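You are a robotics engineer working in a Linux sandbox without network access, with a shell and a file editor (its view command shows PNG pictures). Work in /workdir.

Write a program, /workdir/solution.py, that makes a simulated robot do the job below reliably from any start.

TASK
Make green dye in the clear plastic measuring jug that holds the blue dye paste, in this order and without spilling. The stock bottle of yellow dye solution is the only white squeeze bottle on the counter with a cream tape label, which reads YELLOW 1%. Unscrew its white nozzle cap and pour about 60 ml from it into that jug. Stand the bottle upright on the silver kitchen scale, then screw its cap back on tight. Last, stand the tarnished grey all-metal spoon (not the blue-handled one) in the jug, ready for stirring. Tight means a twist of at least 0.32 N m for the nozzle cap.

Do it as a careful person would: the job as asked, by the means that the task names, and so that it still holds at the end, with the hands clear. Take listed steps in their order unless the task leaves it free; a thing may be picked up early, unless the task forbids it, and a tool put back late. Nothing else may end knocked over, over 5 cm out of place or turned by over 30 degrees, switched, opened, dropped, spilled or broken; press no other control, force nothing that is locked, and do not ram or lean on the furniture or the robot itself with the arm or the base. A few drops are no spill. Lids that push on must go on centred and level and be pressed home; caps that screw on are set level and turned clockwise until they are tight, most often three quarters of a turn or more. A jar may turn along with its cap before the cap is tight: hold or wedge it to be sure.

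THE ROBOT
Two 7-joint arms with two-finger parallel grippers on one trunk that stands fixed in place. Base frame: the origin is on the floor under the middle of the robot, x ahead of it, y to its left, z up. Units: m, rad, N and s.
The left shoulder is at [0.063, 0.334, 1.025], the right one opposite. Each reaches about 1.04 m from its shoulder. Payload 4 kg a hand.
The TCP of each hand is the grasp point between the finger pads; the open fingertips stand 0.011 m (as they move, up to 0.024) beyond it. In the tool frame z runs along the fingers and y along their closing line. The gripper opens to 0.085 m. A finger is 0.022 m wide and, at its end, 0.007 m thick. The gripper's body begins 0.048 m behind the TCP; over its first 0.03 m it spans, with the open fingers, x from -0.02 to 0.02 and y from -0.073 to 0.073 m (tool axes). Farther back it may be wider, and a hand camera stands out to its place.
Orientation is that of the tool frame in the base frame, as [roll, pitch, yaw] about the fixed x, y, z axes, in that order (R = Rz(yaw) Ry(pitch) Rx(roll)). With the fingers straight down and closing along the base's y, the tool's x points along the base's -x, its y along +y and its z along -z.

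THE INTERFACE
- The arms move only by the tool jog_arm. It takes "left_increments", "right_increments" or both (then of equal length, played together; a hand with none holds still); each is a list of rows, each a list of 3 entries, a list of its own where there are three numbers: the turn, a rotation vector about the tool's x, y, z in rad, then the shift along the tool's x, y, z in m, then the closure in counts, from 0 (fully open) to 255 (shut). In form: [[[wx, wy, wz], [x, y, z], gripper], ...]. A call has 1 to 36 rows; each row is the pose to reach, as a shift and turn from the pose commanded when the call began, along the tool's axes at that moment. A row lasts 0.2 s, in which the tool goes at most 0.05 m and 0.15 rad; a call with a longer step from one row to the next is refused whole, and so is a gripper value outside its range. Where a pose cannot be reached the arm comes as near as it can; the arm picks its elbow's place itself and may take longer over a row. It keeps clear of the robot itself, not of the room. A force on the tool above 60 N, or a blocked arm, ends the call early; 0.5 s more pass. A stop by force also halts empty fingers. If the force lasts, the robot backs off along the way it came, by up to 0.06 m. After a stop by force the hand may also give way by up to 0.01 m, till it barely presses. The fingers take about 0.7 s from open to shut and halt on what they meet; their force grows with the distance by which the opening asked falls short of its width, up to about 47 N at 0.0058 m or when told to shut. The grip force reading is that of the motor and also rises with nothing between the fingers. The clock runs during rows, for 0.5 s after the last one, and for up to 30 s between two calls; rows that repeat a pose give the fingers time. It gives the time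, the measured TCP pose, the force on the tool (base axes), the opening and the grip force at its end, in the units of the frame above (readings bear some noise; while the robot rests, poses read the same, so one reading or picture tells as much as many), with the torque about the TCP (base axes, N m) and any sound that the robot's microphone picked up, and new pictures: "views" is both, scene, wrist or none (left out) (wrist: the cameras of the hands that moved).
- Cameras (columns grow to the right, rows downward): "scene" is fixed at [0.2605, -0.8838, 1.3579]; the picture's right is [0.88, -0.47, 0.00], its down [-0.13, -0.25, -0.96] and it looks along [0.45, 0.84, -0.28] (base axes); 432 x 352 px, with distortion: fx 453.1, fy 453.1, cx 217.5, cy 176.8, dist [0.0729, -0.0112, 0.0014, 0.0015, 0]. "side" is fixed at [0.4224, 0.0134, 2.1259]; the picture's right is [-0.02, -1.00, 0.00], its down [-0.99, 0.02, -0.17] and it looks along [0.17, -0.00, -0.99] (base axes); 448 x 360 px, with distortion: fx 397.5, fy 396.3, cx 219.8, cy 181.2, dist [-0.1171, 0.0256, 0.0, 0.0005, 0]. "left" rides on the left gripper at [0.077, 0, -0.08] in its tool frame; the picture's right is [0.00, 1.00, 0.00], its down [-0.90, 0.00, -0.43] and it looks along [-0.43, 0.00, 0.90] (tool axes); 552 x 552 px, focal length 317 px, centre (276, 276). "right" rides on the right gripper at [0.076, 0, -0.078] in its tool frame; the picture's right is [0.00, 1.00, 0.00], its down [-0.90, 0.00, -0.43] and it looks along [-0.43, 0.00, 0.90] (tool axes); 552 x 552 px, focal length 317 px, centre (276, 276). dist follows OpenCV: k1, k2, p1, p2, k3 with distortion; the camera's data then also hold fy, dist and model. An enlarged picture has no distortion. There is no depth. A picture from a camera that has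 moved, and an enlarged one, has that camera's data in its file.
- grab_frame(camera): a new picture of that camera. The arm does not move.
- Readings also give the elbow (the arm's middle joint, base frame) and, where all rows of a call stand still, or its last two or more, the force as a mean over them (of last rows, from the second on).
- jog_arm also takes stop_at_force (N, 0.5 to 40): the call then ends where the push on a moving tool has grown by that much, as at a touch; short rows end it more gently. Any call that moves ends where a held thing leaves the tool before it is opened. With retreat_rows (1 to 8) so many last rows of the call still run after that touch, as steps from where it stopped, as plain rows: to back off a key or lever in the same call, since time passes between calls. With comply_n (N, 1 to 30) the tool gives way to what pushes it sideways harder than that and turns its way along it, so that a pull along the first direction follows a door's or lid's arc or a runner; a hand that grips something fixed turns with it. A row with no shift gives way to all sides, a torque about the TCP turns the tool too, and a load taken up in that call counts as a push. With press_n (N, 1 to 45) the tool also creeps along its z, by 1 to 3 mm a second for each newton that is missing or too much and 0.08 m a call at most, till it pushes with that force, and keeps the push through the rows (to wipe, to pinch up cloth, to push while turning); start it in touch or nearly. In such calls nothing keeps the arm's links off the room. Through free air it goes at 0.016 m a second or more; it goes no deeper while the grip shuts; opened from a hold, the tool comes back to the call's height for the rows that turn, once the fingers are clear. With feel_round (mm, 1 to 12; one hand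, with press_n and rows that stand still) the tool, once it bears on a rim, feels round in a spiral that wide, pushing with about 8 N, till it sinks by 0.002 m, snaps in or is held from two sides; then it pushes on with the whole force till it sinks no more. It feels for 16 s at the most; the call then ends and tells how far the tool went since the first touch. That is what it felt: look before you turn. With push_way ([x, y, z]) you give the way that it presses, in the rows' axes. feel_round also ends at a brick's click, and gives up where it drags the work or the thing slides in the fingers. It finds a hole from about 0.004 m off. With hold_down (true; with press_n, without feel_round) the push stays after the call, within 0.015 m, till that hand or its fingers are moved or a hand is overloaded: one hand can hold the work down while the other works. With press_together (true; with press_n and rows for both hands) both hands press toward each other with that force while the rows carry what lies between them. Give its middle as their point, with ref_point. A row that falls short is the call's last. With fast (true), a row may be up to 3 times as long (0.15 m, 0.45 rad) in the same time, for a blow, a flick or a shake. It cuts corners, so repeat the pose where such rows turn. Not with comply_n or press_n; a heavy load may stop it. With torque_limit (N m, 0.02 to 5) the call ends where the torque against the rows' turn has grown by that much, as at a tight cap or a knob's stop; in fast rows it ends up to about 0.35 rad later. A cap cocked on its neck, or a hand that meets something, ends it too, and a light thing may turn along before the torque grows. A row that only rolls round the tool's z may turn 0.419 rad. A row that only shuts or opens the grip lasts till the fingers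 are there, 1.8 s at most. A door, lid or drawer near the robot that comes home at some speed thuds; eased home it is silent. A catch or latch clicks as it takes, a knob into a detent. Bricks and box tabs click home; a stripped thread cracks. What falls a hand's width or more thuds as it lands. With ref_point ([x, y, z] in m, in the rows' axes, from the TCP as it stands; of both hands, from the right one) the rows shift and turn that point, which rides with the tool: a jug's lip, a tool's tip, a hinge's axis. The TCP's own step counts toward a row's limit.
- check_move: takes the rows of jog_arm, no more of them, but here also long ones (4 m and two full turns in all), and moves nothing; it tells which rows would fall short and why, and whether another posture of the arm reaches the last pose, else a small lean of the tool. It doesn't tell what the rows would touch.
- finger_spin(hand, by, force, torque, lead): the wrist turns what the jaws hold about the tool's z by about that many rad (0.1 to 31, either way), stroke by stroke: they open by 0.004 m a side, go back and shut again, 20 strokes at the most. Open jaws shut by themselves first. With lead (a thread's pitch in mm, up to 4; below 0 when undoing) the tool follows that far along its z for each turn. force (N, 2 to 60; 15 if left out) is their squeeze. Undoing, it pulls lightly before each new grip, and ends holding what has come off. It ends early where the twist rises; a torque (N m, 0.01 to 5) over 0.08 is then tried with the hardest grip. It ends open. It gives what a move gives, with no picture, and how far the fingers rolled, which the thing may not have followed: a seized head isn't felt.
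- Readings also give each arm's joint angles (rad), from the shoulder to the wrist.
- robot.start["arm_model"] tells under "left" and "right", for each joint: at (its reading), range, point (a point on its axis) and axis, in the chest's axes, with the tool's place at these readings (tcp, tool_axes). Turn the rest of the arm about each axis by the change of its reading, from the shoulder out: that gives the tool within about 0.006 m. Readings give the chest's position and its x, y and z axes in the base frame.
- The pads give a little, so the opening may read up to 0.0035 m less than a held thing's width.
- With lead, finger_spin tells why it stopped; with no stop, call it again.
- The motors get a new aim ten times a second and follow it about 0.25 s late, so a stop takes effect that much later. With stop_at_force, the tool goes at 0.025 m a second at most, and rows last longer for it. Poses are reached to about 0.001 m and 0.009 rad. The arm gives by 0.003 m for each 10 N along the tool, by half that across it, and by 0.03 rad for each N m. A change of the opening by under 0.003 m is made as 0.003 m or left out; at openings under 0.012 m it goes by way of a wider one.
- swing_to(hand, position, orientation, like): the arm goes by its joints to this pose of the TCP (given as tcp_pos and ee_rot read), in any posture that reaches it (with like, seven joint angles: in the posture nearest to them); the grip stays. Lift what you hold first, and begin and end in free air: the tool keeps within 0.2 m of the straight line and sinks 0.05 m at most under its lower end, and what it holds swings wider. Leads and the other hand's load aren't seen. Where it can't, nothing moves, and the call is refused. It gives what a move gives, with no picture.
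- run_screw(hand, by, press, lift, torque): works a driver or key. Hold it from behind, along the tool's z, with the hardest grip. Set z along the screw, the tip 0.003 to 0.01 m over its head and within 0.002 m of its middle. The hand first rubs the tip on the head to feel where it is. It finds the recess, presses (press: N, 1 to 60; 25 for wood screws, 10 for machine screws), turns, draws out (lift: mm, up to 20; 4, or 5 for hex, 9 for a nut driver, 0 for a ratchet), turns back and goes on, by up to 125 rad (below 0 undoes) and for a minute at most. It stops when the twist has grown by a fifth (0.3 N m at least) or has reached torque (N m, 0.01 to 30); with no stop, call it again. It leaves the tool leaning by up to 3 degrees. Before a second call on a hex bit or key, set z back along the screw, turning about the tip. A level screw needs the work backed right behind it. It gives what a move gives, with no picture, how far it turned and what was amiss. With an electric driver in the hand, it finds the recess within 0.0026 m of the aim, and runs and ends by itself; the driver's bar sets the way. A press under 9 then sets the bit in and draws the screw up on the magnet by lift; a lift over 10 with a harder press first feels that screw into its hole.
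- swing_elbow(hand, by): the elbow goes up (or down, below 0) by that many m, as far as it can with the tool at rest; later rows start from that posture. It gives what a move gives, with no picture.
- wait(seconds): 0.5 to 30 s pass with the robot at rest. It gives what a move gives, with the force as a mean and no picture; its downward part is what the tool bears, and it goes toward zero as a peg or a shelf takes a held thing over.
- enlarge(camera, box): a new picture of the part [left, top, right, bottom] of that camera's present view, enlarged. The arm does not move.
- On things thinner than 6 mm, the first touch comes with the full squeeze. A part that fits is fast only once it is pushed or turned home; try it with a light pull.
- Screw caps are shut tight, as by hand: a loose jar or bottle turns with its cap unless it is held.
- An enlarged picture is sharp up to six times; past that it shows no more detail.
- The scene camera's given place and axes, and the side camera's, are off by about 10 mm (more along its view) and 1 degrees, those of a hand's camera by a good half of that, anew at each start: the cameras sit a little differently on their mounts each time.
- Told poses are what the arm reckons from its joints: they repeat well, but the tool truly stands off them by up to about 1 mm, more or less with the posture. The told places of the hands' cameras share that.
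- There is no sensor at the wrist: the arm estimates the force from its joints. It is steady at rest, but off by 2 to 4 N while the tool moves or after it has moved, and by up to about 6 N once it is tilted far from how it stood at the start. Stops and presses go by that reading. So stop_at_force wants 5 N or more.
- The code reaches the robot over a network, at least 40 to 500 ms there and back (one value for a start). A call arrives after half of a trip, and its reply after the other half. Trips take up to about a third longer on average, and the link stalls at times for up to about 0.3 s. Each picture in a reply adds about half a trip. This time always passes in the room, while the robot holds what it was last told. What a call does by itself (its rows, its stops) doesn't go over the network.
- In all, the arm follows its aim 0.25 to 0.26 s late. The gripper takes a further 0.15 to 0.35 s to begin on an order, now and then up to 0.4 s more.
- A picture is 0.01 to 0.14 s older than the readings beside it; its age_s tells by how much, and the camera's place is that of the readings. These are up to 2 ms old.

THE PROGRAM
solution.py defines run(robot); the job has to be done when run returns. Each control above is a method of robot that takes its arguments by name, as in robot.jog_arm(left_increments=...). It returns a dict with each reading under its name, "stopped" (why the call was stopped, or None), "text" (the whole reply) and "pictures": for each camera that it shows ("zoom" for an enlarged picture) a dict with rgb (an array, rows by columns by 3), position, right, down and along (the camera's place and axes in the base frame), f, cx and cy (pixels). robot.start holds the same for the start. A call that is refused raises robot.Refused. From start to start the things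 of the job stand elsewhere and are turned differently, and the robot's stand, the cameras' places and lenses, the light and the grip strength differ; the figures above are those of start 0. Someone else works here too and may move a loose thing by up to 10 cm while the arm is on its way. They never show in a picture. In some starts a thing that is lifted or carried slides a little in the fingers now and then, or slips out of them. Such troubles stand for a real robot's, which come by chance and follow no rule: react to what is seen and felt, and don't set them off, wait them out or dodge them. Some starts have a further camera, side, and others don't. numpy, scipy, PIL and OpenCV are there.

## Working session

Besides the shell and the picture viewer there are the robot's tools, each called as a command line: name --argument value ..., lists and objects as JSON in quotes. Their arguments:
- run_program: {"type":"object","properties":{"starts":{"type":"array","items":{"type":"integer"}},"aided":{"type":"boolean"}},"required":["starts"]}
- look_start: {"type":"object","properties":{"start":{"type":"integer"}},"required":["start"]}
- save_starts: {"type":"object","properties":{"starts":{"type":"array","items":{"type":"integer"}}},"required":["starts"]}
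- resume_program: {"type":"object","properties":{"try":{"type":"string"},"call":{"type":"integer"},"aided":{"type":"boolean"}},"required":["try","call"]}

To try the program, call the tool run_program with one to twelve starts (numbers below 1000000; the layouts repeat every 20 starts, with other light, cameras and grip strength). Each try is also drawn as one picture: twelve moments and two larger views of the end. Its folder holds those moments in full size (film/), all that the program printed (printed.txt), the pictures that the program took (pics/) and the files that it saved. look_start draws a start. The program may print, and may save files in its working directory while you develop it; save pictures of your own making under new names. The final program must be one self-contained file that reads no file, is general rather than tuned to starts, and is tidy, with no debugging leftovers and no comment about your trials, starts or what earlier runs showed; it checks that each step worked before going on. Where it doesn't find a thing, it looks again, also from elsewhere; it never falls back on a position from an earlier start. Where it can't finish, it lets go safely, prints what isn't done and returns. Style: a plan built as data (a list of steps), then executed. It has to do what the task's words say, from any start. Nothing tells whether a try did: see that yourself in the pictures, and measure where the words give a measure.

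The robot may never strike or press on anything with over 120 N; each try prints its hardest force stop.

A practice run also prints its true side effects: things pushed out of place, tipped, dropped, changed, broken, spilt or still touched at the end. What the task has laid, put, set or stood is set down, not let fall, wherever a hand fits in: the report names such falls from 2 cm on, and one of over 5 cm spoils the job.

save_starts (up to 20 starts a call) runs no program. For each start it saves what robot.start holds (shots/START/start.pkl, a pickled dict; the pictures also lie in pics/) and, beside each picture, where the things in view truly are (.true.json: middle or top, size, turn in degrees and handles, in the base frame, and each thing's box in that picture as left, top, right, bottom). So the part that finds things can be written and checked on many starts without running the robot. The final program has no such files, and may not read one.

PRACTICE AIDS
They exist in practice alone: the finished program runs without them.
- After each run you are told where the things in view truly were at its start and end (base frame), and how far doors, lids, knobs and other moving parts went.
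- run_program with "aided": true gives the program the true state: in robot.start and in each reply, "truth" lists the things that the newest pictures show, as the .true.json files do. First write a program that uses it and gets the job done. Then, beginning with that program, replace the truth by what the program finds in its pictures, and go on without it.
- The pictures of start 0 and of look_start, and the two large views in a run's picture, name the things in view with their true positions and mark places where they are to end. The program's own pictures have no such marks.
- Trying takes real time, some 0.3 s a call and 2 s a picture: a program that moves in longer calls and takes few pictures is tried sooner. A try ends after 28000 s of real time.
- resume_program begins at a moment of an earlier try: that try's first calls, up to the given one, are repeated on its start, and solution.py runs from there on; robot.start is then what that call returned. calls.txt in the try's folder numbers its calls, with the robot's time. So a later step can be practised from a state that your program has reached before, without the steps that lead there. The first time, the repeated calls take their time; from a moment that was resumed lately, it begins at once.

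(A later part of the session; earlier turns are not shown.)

```bash
cd /workdir/dev; sed -n 431,860p part2.py
```

```text
def bring_within_reach(job):
    """Draws the bottle nearer until the right hand can work its cap. Gives the span of the strokes."""
    left = job.left
    for _ in range(4):
        span = stroke_span(job)
        if span:
            return span
        nearer = backed(left.aimed, 0.03)
        left.travel(shifted(left.aimed, UP * 0.004), shifted(nearer, UP * 0.004), nearer, step=0.008)
        job.places["bottle"] = nearer @ BOTTLE_IN_HAND
        see_held_bottle(job)
    raise Trouble("the right hand cannot reach the cap")


def unscrew_cap(job):
    right, (first, last) = job.right, bring_within_reach(job)
    seat = place(job.left.thing(), UP * CAP_SEAT)
    right.reach(backed(around_cap(seat + UP * 0.03, first), 0.08))
    right.grip = CAP_RELEASE
    right.travel(around_cap(seat + UP * 0.03, first), step=0.02)
    seen, part = fit([right.look()], CAP_FROM_ABOVE, pose(seat), [0.002, 0.002, 0, 0, 0, 0], 3.0, 0.01)
    report(f"  cap from above {((seen[:3, 3] - seat) * 1000).round(1)} {part:.2f}")
    if part > 0.4:
        seat = (seat + seen[:3, 3]) / 2
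    while job.screwed > -2 * math.tau:
        grip_cap(job, seat, first)
        stroke(job, seat, last - first, LEAD)
        job.screwed -= last - first
        if job.screwed < 0 and cap_lifts_off(job):
            job.screwed, job.uncapped_at = 0.0, job.places["bottle"]
            lifted = shifted(right.aimed, UP * 0.018)
            right.travel(lifted, backed(lifted, 0.08), step=0.012)
            return
        right.release(CAP_RELEASE)
        stroke(job, seat, first - last, 0, pace=radians(8))
    raise Trouble("the cap does not come off")


def see_cap_gap(job):
    shot = job.left.look(hide_fingers=False)
    return cap_gap(shot, shot.pose @ job.bottle_in_view)


def find_cap_again(job):
    leave_cap(job)
    if job.left.load != "bottle" or see_cap_gap(job) is None:
        raise Trouble("the cap has fallen")


# ---------------------------------------------------------------- pouring

DOSE = 60.0
LIP = np.array([0, -NECK_RADIUS, NECK_TOP])
POUR_PATH = np.array([    # tilt in degrees, then the lip's place beside and over the middle of the jug's rim
    [0, 0.085, 0.182], [15, 0.070, 0.165], [30, 0.055, 0.132], [45, 0.041, 0.094], [60, 0.027, 0.059],
    [72, 0.015, 0.040], [80, 0.011, 0.031], [90, 0.010, 0.024]])


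def pouring(job, tilt):
    """The left tool's pose for this tilt, from the jug's left side, with the lower finger outside the rim.
    A bottle that has slid down in the fingers is held that much higher."""
    beside, over = (np.interp(math.degrees(tilt), POUR_PATH[:, 0], POUR_PATH[:, k]) for k in (1, 2))
    axes, over = turn([tilt, 0, 0]), over + max(0.0, slide(job))
    return job.left.carrying(pose(job.places["jug"][:3, 3] + [-0.010, beside, JUG_HEIGHT + over] - axes @ LIP, axes))


def slide(job):
    return np.linalg.inv(job.left.held)[2, 3] - GRIP_HEIGHT


def tip(job, start, end, pace):
    count = math.ceil(abs(end - start) / pace) + 1
    return [pouring(job, tilt) for tilt in np.linspace(start, end, count)[1:]]


def contents(job, least, most):
    """The ml in the bottle, held upright and still; None if the level does not show."""
    for _ in range(2):
        job.left.rest(2.0)
        volume = seen_volume(*see_held_bottle(job), least, most)
        if volume is not None:
            return volume
    return None


def pour_once(job, start, keep, lag):
    """Tips the bottle till it keeps so many ml, and rights it. Gives the tilt it reached."""
    left = job.left
    dry, final = tilt_that_keeps(start) - radians(12), tilt_that_keeps(keep) + lag
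    left.play(tip(job, 0, dry, radians(4)))
    for _ in range(3):
        see_held_bottle(job)
        if not job.moved(JUG_KIND):
            break
        left.travel(shifted(left.aimed, UP * 0.07), shifted(pouring(job, dry), UP * 0.07), step=0.015)
        left.travel(pouring(job, dry), step=0.015)
    left.go(pouring(job, dry), step=0.005, spin=0.03)
    left.play(tip(job, dry, final, radians(1.2)) + [pouring(job, final)] * 18)
    reached = lean(left.thing())
    report(f"  tilt {math.degrees(final):.2f} reached {math.degrees(reached):.2f}")
    left.play(tip(job, final, dry, radians(3)) + [pouring(job, dry)] * 4 + tip(job, dry, 0, radians(4)))
    return reached


def pour_dose(job):
    left = job.left
    job.watch(SCALE_KIND)
    carry_bottle(job, pouring(job, 0) @ left.held)
    if slide(job) > 0.012:
        raise left.slip()
    job.watch(JUG_KIND)
    if job.moved(JUG_KIND):
        carry_bottle(job, pouring(job, 0) @ left.held)
    left.travel(pouring(job, 0), step=0.02)
    job.full = job.full or contents(job, 100, 210)
    if job.full is None:
        raise Trouble("the level in the bottle cannot be seen")
    now, lag = job.full, POUR_LAG
    for _ in range(3):
        reached = pour_once(job, now, job.full - DOSE, lag)
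        now = contents(job, job.full - DOSE - 20, now + 4)
        if now is None:
            print("the label hides the new level, so the dose goes by the tilt")
            job.poured = DOSE
            return
        job.poured = job.full - now
        lag = min(reached - tilt_that_keeps(now), lag + radians(2))
        report(f"  full {job.full:.1f} now {now:.1f} poured {job.poured:.1f} lag {math.degrees(lag):.2f}")
        if job.poured > DOSE - 7:
            return
    raise Trouble(f"only {job.poured:.0f} ml came out")


# ---------------------------------------------------------------- on the scale

def pan_middle(job):
    return place(job.places["scale"], [-0.008, 0, SCALE_HEIGHT])


def stand_on_scale(job):
    left = job.left
    job.watch(SCALE_KIND)
    job.moved(SCALE_KIND)
    for _ in range(4):
        goal = upright(pan_middle(job), free_azimuth(job, pan_middle(job), radians(-40)))
        carry_bottle(job, goal)
        if not job.moved(SCALE_KIND):
            break
    left.go(left.carrying(shifted(goal, UP * 0.016)), step=0.015, spin=0.04)
    see_held_bottle(job)
    left.go(left.carrying(shifted(goal, UP * 0.004)), step=0.004, spin=0.04)
    touched = left.go(shifted(left.aimed, -UP * 0.028), step=0.0015, stop_at_force=5)
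    report(f"  touched {touched} at {(left.thing()[2, 3] - goal[2, 3]) * 1000:.1f} mm")
    if not touched:
        raise left.slip()
    left.release(40)
    job.places["bottle"] = goal
    left.rest(1.5)
    stood = bottle_between_fingers(left.look(hide_fingers=False), goal, goal)
    report(stood is not None and f"  stands {stood[:3, 3].round(4)} lean {math.degrees(lean(stood)):.1f}")
    if stood is None or lean(stood) > radians(5) or abs(stood[2, 3] - goal[2, 3]) > 0.006:
        raise Slipped("bottle")
    job.places["bottle"] = at_height(stood, goal[2, 3])
    close_on_bottle(job, bearing(goal[:3, 0]))


def set_cap_on_neck(job, azimuth):
    """Sees the cap and the neck in one picture, and lowers the cap on level. Gives the cap's seat."""
    left, right = job.left, job.right

    def over_neck(height):
        return right.carrying(upright(seat + UP * height, azimuth))

    seat = place(left.thing(), UP * CAP_SEAT)
    right.reach(backed(over_neck(0.03), 0.08))
    for _ in range(3):
        right.travel(shifted(over_neck(0.045), -0.046 * heading(azimuth)), step=0.015)
        neck, part = fit([see_held_cap(job)], OPEN_NECK, left.thing(), [0.003, 0.003, 0, 0, 0, 0], 4.0, 0.003)
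        report(f"  neck {((place(neck, UP * CAP_SEAT) - seat) * 1000).round(1)} {part:.2f}")
        if part > 0.4:
            seat = place(neck, UP * CAP_SEAT)
        right.travel(over_neck(0.045), over_neck(0.016), step=0.01)
        miss = (right.aimed[:3, 3] - right.at[:3, 3]) * [1, 1, 0]
        right.go(shifted(over_neck(0.0030), miss), step=0.002)
        report(f"  miss {(miss * 1000).round(1)} held up {((right.at - right.aimed)[:3, 3] * 1000).round(1)}")
        stroke(job, seat, -radians(45), LEAD)
        gap = see_cap_gap(job)
        report(f"  held up {((right.at - right.aimed)[:3, 3] * 1000).round(1)}")
        if gap is not None and gap < 0.0085:
            job.screwed = radians(45)
            return seat
        stroke(job, seat, radians(45), LEAD)
        right.travel(over_neck(0.045), step=0.01)
    raise Trouble("the cap does not go onto the neck")


def twist(job):
    """The torque between the hands, from both arms' readings."""
    return (job.right.torque[2] - job.left.torque[2]) / 2


def tightening_stroke(job, seat, end):
    """Turns the cap clockwise up to this azimuth. Tells whether it has come up firmly against its seat."""
    right = job.right
    start, slack = bearing(right.aimed[:3, 2]), twist(job)
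    pace = radians(6.5 if job.screwed + start - end < THREAD - radians(40) else 3)
    stopped = stroke(job, seat, end - start, LEAD, pace, torque_limit=TIGHT)
    job.screwed += start - bearing(right.at[:3, 2])
    report(f"  turned {math.degrees(job.screwed):.0f} twist {twist(job) - slack:.2f} slack {slack:.2f}")
    if stopped:
        return stroke(job, seat, -radians(12), 0, radians(1.5), torque_limit=TIGHT)
    return job.screwed > THREAD + radians(45) and twist(job) - slack > 0.45     # the bottle turns in the left hand


def cap_is_down(job):
    """Tells a cap that is home from one that has jammed on its way."""
    gap = see_cap_gap(job)
    if job.screwed > THREAD - radians(40):
        return gap is None or gap < 0.003
    return gap is not None and gap < 0.0015


def screw_cap_on(job):
    right, (first, last) = job.right, bring_within_reach(job)
    seat = set_cap_on_neck(job, last)
    for _ in range(math.ceil((THREAD + math.tau) / (last - first)) + 1):
        if tightening_stroke(job, seat, first) and cap_is_down(job):
            leave_cap(job)
            return
        right.release(CAP_RELEASE)
        stroke(job, seat, last - bearing(right.aimed[:3, 2]), 0, pace=radians(8))
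        grip_cap(job, seat + UP * 0.0005, last)
    raise Trouble("the cap does not come tight")


def let_go_of_bottle(job):
    left = job.left
    job.watch(SCALE_KIND)
    left.release(OPEN)
    left.travel(backed(left.aimed, 0.06), step=0.015)
    standing = job.still_there(BOTTLE_KIND, left.look(), 0.1)
    left.travel(shifted(backed(left.aimed, 0.02), UP * 0.16))
    if not standing:
        raise Trouble("the bottle is not seen standing on the scale")


# ---------------------------------------------------------------- the spoon

SPOON_GRIP = np.array([-0.062, 0, 0.0233])      # the TCP in the spoon's frame, the fingertips on the counter
SPOON_TIP = np.array([0.094, 0, 0.002])
SPOON_IN_HAND = np.linalg.inv(pose(SPOON_GRIP, aim(math.pi, math.pi / 2)))
SPOON_LEAN, SPOON_AZIMUTH = radians(31), radians(-75)
SPOON_RELEASE = 150


def over_spoon(job, height):
    return shifted(job.places["spoon"] @ np.linalg.inv(SPOON_IN_HAND), UP * height)


def clear_of_spoon(job):
    """A pose high over the counter's front, turned as for the grip."""
    high = over_spoon(job, 0.24)
    return shifted(high, [min(0.0, 0.48 - high[0, 3]), 0, 0])


def see_held_spoon(job):
    """Measures how the spoon sits in the left hand, with both cameras."""
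    left, grip = job.left, pose([SPOON_GRIP[0], 0, 0.003])
    shots = [left.look(hide_fingers=False), job.right.look()]
    fits = [fit(shots, moved_by(SPOON, -grip[:3, 3]), left.thing() @ grip,
                np.multiply([0.004, 0.001, 0.002, 0.05, 0.06, 0.02], doubt), 4.0 * doubt ** 0.5, 0.003) for doubt in (1.0, 2.5)]
    seen, part = max(fits, key=lambda pair: pair[1])
    report(f"  held spoon {((np.linalg.inv(left.at @ SPOON_IN_HAND @ grip) @ seen)[:3, 3] * 1000).round(1)} {np.degrees(turn_between(np.eye(4), np.linalg.inv(left.at @ SPOON_IN_HAND @ grip) @ seen)).round(1)} {fits[0][1]:.2f} {fits[1][1]:.2f} width {left.width}")
    if part > 0.4:
        left.held = np.linalg.inv(left.at) @ seen @ np.linalg.inv(grip)


def find_spoon_again(job):
    left = job.left
    if left.grips(*WIDTHS["spoon"]):
        left.reach(clear_of_spoon(job))
        left.travel(over_spoon(job, 0.10), over_spoon(job, 0.03))
        left.go(over_spoon(job, 0.002), step=0.004)
    left.release(SPOON_RELEASE)
    left.travel(at_height(left.aimed, max(left.aimed[2, 3], COUNTER + 0.20)))
    job.search(SPOON_KIND, job.places["spoon"][:3, 3], 0.25)


def take_spoon(job):
    left = job.left
    for attempt in range(4):
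        left.reach(clear_of_spoon(job))
        left.grip = 110
        for height in (0.10, 0.03):
            left.travel(over_spoon(job, height))
            if not job.still_there(SPOON_KIND, left.look(hide_fingers=False), 0.05 + 0.07 * attempt):
                break
        else:
            left.grip = SPOON_RELEASE
            left.go(over_spoon(job, 0.012), step=0.006)
            left.go(over_spoon(job, 0.0), step=0.003)
            left.grasp("spoon", SPOON_IN_HAND)
            left.go(over_spoon(job, 0.02), step=0.005)
            left.travel(over_spoon(job, 0.10), clear_of_spoon(job), step=0.025)
            return
        find_spoon_again(job)
    raise Trouble("the spoon could not be picked up")


def spoon_in_jug(job, height, tilt=SPOON_LEAN):
    """The spoon's frame, leaning away from the hand, with its tip this high over the counter."""
    axes = aim(SPOON_AZIMUTH, tilt) @ SPOON_IN_HAND[:3, :3]
    tip_place = job.places["jug"][:3, 3] - heading(SPOON_AZIMUTH) * 0.027 + UP * height
    return pose(tip_place - axes @ SPOON_TIP, axes)


def stand_spoon(job):
    left = job.left
    job.watch(JUG_KIND)
    job.moved(JUG_KIND)
    left.reach(shifted(left.carrying(spoon_in_jug(job, JUG_HEIGHT + 0.05)), -0.13 * heading(SPOON_AZIMUTH)))
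    for _ in range(4):
        left.travel(left.carrying(spoon_in_jug(job, JUG_HEIGHT + 0.04)), step=0.025)
        if not job.moved(JUG_KIND):
            break
    for height, step in ((0.06, 0.015), (0.015, 0.01), (0.005, 0.002)):
        see_held_spoon(job)
        left.go(left.carrying(spoon_in_jug(job, height)), step=step, spin=0.04)
    left.release(SPOON_RELEASE)
    left.travel(backed(left.aimed, 0.10), step=0.015)
    frame, part = fit([left.look(hide_fingers=False), job.right.look()], SPOON, spoon_in_jug(job, 0.004, radians(38)),
                      [0.006, 0.008, 0.006, 0.15, 0.06, 0.10], 5.0, 0.003)
    report(f"  spoon stands {place(frame, SPOON_TIP).round(3)} {frame[:3, 0].round(2)} {part:.2f}")
    if part < 0.3:
        raise Trouble("the spoon is not seen standing in the jug")


# ---------------------------------------------------------------- letting go

def clear_hands(job):
    for arm in (job.left, job.right):
        arm.release(OPEN)
        arm.travel(shifted(arm.aimed, [-0.03, 0, max(0.0, COUNTER + 0.30 - arm.aimed[2, 3])]))


def free_right_from_bottle(job):
    right = job.right
    if "bottle" in job.places and apart(right.at, shifted(job.places["bottle"], UP * CAP_SEAT)) < 0.03:
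        leave_cap(job)


def free_left(job):
    left = job.left
    if left.load == "spoon":
        find_spoon_again(job)
    elif left.grips(0.025, 0.056) or left.at[2, 3] < COUNTER + 0.15 and abs(left.at[2, 2]) < 0.3:
        put_bottle_back(job)


def lay_cap_down(job):
    """Sets a cap that is still in the hand on the scale, or on the bottle's old place if the scale is taken."""
    right = job.right
    if right.load == "cap":
        spot = job.uncapped_at if job.places["bottle"][2, 3] > COUNTER + 0.01 else pose(pan_middle(job))
        goal = right.carrying(shifted(spot, UP * CAP_HEIGHT))
        job.left.reach(pose([0.42, 0.35, COUNTER + 0.35], aim(0, math.pi / 2)))
        right.reach(backed(goal, 0.22))
        right.travel(backed(goal, 0.02), step=0.02)
        right.go(goal, step=0.003, stop_at_force=8)
        right.release(CAP_RELEASE)
        right.travel(backed(right.aimed, 0.22), step=0.02)


# ---------------------------------------------------------------- the plan

PLAN = [
    ("find the bottle, jug, scale and spoon", survey),
    ("take hold of the stock bottle", take_bottle),
    ("unscrew its cap", unscrew_cap),
    ("pour 60 ml into the jug", pour_dose),
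    ("stand the bottle on the scale", stand_on_scale),
    ("screw its cap on tight", screw_cap_on),
    ("let go of the bottle", let_go_of_bottle),
    ("pick up the grey spoon", take_spoon),
    ("stand the spoon in the jug", stand_spoon),
    ("take the hands clear", clear_hands),
]
AFTER_A_SLIP = {
    "bottle": [("set the bottle down", put_bottle_back), ("take hold of the stock bottle", take_bottle)],
    "cap": [("look for the cap", find_cap_again), ("unscrew its cap", unscrew_cap)],
    "spoon": [("look for the spoon", find_spoon_again), ("pick up the grey spoon", take_spoon)],
}
GIVING_UP = [free_right_from_bottle, free_left, lay_cap_down, clear_hands]
MOST_SLIPS = 6


def give_up(job, robot):
    for step in GIVING_UP:
        try:
            step(job)
        except (Trouble, robot.Refused) as trouble:
            print(f"while letting go: {trouble}")


def run(robot):
    job, steps, slips = Job(robot), list(PLAN), 0
    while steps:
        what, step = steps[0]
        print(what)
        try:
            step(job)
            steps.pop(0)
        except (Trouble, robot.Refused) as trouble:
            print(f"stopped: {trouble}")
            if not isinstance(trouble, Slipped) or slips == MOST_SLIPS:
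                give_up(job, robot)
                print("not done: " + "; ".join(what for what, _ in steps))
                return
            slips, remedy = slips + 1, AFTER_A_SLIP[trouble.thing]
            steps = remedy + [entry for entry in steps if entry not in remedy]
    print(f"done, with about {job.poured:.0f} ml poured")
```

```bash
cd /workdir/dev; cat wrap.py ed.py; cat lg.py show.py tr.py
```

```text
"""dev wrapper: logs every call, adds truth to reports"""
import sys,pickle,traceback,time; sys.path.insert(0,'/workdir/dev')
import numpy as np, cv2
import sol
np.set_printoptions(precision=4,suppress=True,linewidth=170)
PEEK=True
class Proxy:
    def __init__(s,robot): s._r=robot; s.start=robot.start; s.Refused=robot.Refused; s.log=[]; s.lines=[]; s.clock=0
    def __getattr__(s,name):
        f=getattr(s._r,name)
        def g(**kw):
            r=f(**kw); s.clock=r.get('clock',s.clock)
            k={a:b for a,b in r.items() if a!='pictures'}
            k['pictures']={c:{**{a:b for a,b in p.items() if a!='rgb'},'png':cv2.imencode('.png',np.asarray(p['rgb']))[1]} for c,p in (r.get('pictures') or {}).items()}
            s.log.append((name,kw,k)); return r
        return g
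def run(robot,main=None,quiet=False):
    p=Proxy(robot)
    def report(t):
        if not t: return
        line=f'{len(p.log):3d} {p.clock:5.0f}{t}'; p.lines.append(line)
        if not quiet: print(line)
    sol.report=report
    sol.print=lambda t:(p.lines.append(f'{len(p.log):3d} {p.clock:5.0f} == {t}'),print(f'== {t}') if not quiet or t.startswith(('stopped','done')) else None)
    def peek(job):
        c=job.right.look(); u=c.project(sol.place(job.places['scale'],[-0.103,0,0.018])); u=np.clip(u,50,500)
        p.enlarge(camera='right',box=[int(u[0]-45),int(u[1]-45),int(u[0]+45),int(u[1]+45)])
    if PEEK and not any(w=='peek' for w,_ in sol.PLAN): sol.PLAN.insert([f for _,f in sol.PLAN].index(sol.let_go_of_bottle)+1,('peek',peek))
    try: (main or sol.run)(p)
    except Exception: traceback.print_exc(file=sys.stdout)
    import resource; u=resource.getrusage(resource.RUSAGE_SELF); p.lines.append(f'rss {u.ru_maxrss//1024} MB cpu {u.ru_utime:.0f}')
    pickle.dump({'log':p.log,'lines':p.lines,'start':{k:v for k,v in robot.start.items() if k!='pictures'}},open('log.pkl','wb'))
    open('lines.txt','w').write('\n'.join(p.lines)+'\n')
def sub(s,a,b,new):
    i=s.index(a); j=s.index(b,i); return s[:i]+new+s[j:]
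def rep(s,a,b):
    assert s.count(a)==1,(a,s.count(a)); return s.replace(a,b)
def rd(n): return open(f'/workdir/dev/{n}.py').read()
def wr(n,s):
    open(f'/workdir/dev/{n}.py','w').write(s)
    open('/workdir/dev/sol.py','w').write(rd('part1')+rd('part2'))
import pickle,sys,numpy as np,cv2,glob
np.set_printoptions(precision=4,suppress=True,linewidth=190)
def load(tag):
    d=f'/workdir/runs/{tag}/log.pkl'
    return pickle.load(open(d,'rb'))
def pic(p):
    q=dict(p); q['rgb']=cv2.imdecode(p['png'],1); return q
def truth(r,name):
    for t in r.get('truth') or []:
        if name in t.get('name',''): return t

def shots_of(tag, sol):
    """all shots by call number, calibrated mounts; cached"""
    import os
    D=load(tag); L=D['log']; cache=f'/tmp/mounts_{tag}.pkl'
    grabs=[(i+1,k['camera'],pic(r['pictures'][k['camera']])) for i,(n,k,r) in enumerate(L) if n=='grab_frame']
    if os.path.exists(cache): mounts=pickle.load(open(cache,'rb'))
    else:
        n=int([l for l in D['lines'] if 'views' in l][0].split()[2])
        mounts,_=sol.calibrate([sol.Shot(p,h,np.eye(4)) for c,h,p in grabs[:n]]); pickle.dump(mounts,open(cache,'wb'))
    return L,mounts,{c:(h,p) for c,h,p in grabs}
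def tool(L,call,hand,sol):
    for n,k,r in L[:call][::-1]:
        if f'{hand}_tcp_pos' in r: return sol.pose(r[f'{hand}_tcp_pos'],sol.Rotation.from_euler('xyz',r[f'{hand}_ee_rot']).as_matrix())
def overlay(shot,items,box=None,zoom=3,gain=None):
    box=box or (0,0,552,552)
    im=shot.rgb[box[1]:box[3],box[0]:box[2],::-1]
    if gain: im=(im-gain[0])*255/(gain[1]-gain[0])
    im=cv2.resize(np.uint8(np.clip(im,0,255)),None,fx=zoom,fy=zoom,interpolation=cv2.INTER_CUBIC)
    for (outline,frame),col in zip(items,[(0,0,255),(0,200,0),(255,0,0)]):
        eye=(np.linalg.inv(frame)@shot.pose)[None,:3,3]
        P,_=outline(np.float32(eye)); uv=shot.project(P[0]@frame[:3,:3].T+frame[:3,3])
        for u in (uv-box[:2]+0.5)*zoom-0.5: cv2.circle(im,(int(round(u[0]*4)),int(round(u[1]*4))),6,col,-1,cv2.LINE_AA,2)
    return im
import sys; sys.path.insert(0,'/workdir/dev')
from lg import *
# usage: show.py tag out cols size calls...
tag,out,cols,size=sys.argv[1],sys.argv[2],int(sys.argv[3]),int(sys.argv[4])
L=load(tag)['log']; ims=[]
for c in map(int,sys.argv[5:]):
    for cam,p in L[c-1][2]['pictures'].items():
        im=cv2.resize(pic(p)['rgb'][...,::-1].copy(),(size,size),interpolation=cv2.INTER_AREA if size<552 else cv2.INTER_CUBIC)
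        cv2.putText(im,f'{c} {cam}',(5,18),0,.6,(0,255,255),2); ims.append(im)
while len(ims)%cols: ims.append(ims[0]*0)
cv2.imwrite(out,np.vstack([np.hstack(ims[i:i+cols]) for i in range(0,len(ims),cols)]))
import sys; sys.path.insert(0,'/workdir/dev')
from lg import *
L=load(sys.argv[1])['log']; a,b=int(sys.argv[2]),int(sys.argv[3]); names=sys.argv[4:] or ['mixing jug','dye stock bottle','nozzle cap']
last={}
for i,(n,k,r) in enumerate(L):
    out=[]
    for nm in names:
        t=truth(r,nm)
        if t:
            v=(t.get('top') or t.get('centre'),t.get('yaw'),t.get('tilt'))
            if v!=last.get(nm) : out.append(f'{nm[:3]}{v}'); last[nm]=v
    if a<=i+1<=b:
        h='left' if (k.get('hand')=='left' or 'left_increments' in k or k.get('camera')=='left') else 'right'
        print(i+1,n[:5],h[0],round(r.get('clock',0)),*( [r[h+'_tcp_pos'],r[h+'_force'],r[h+'_grip_width']] if 'clock' in r else []),*out,(r.get('stopped') or '')[:150], r.get('sound') or '')
```

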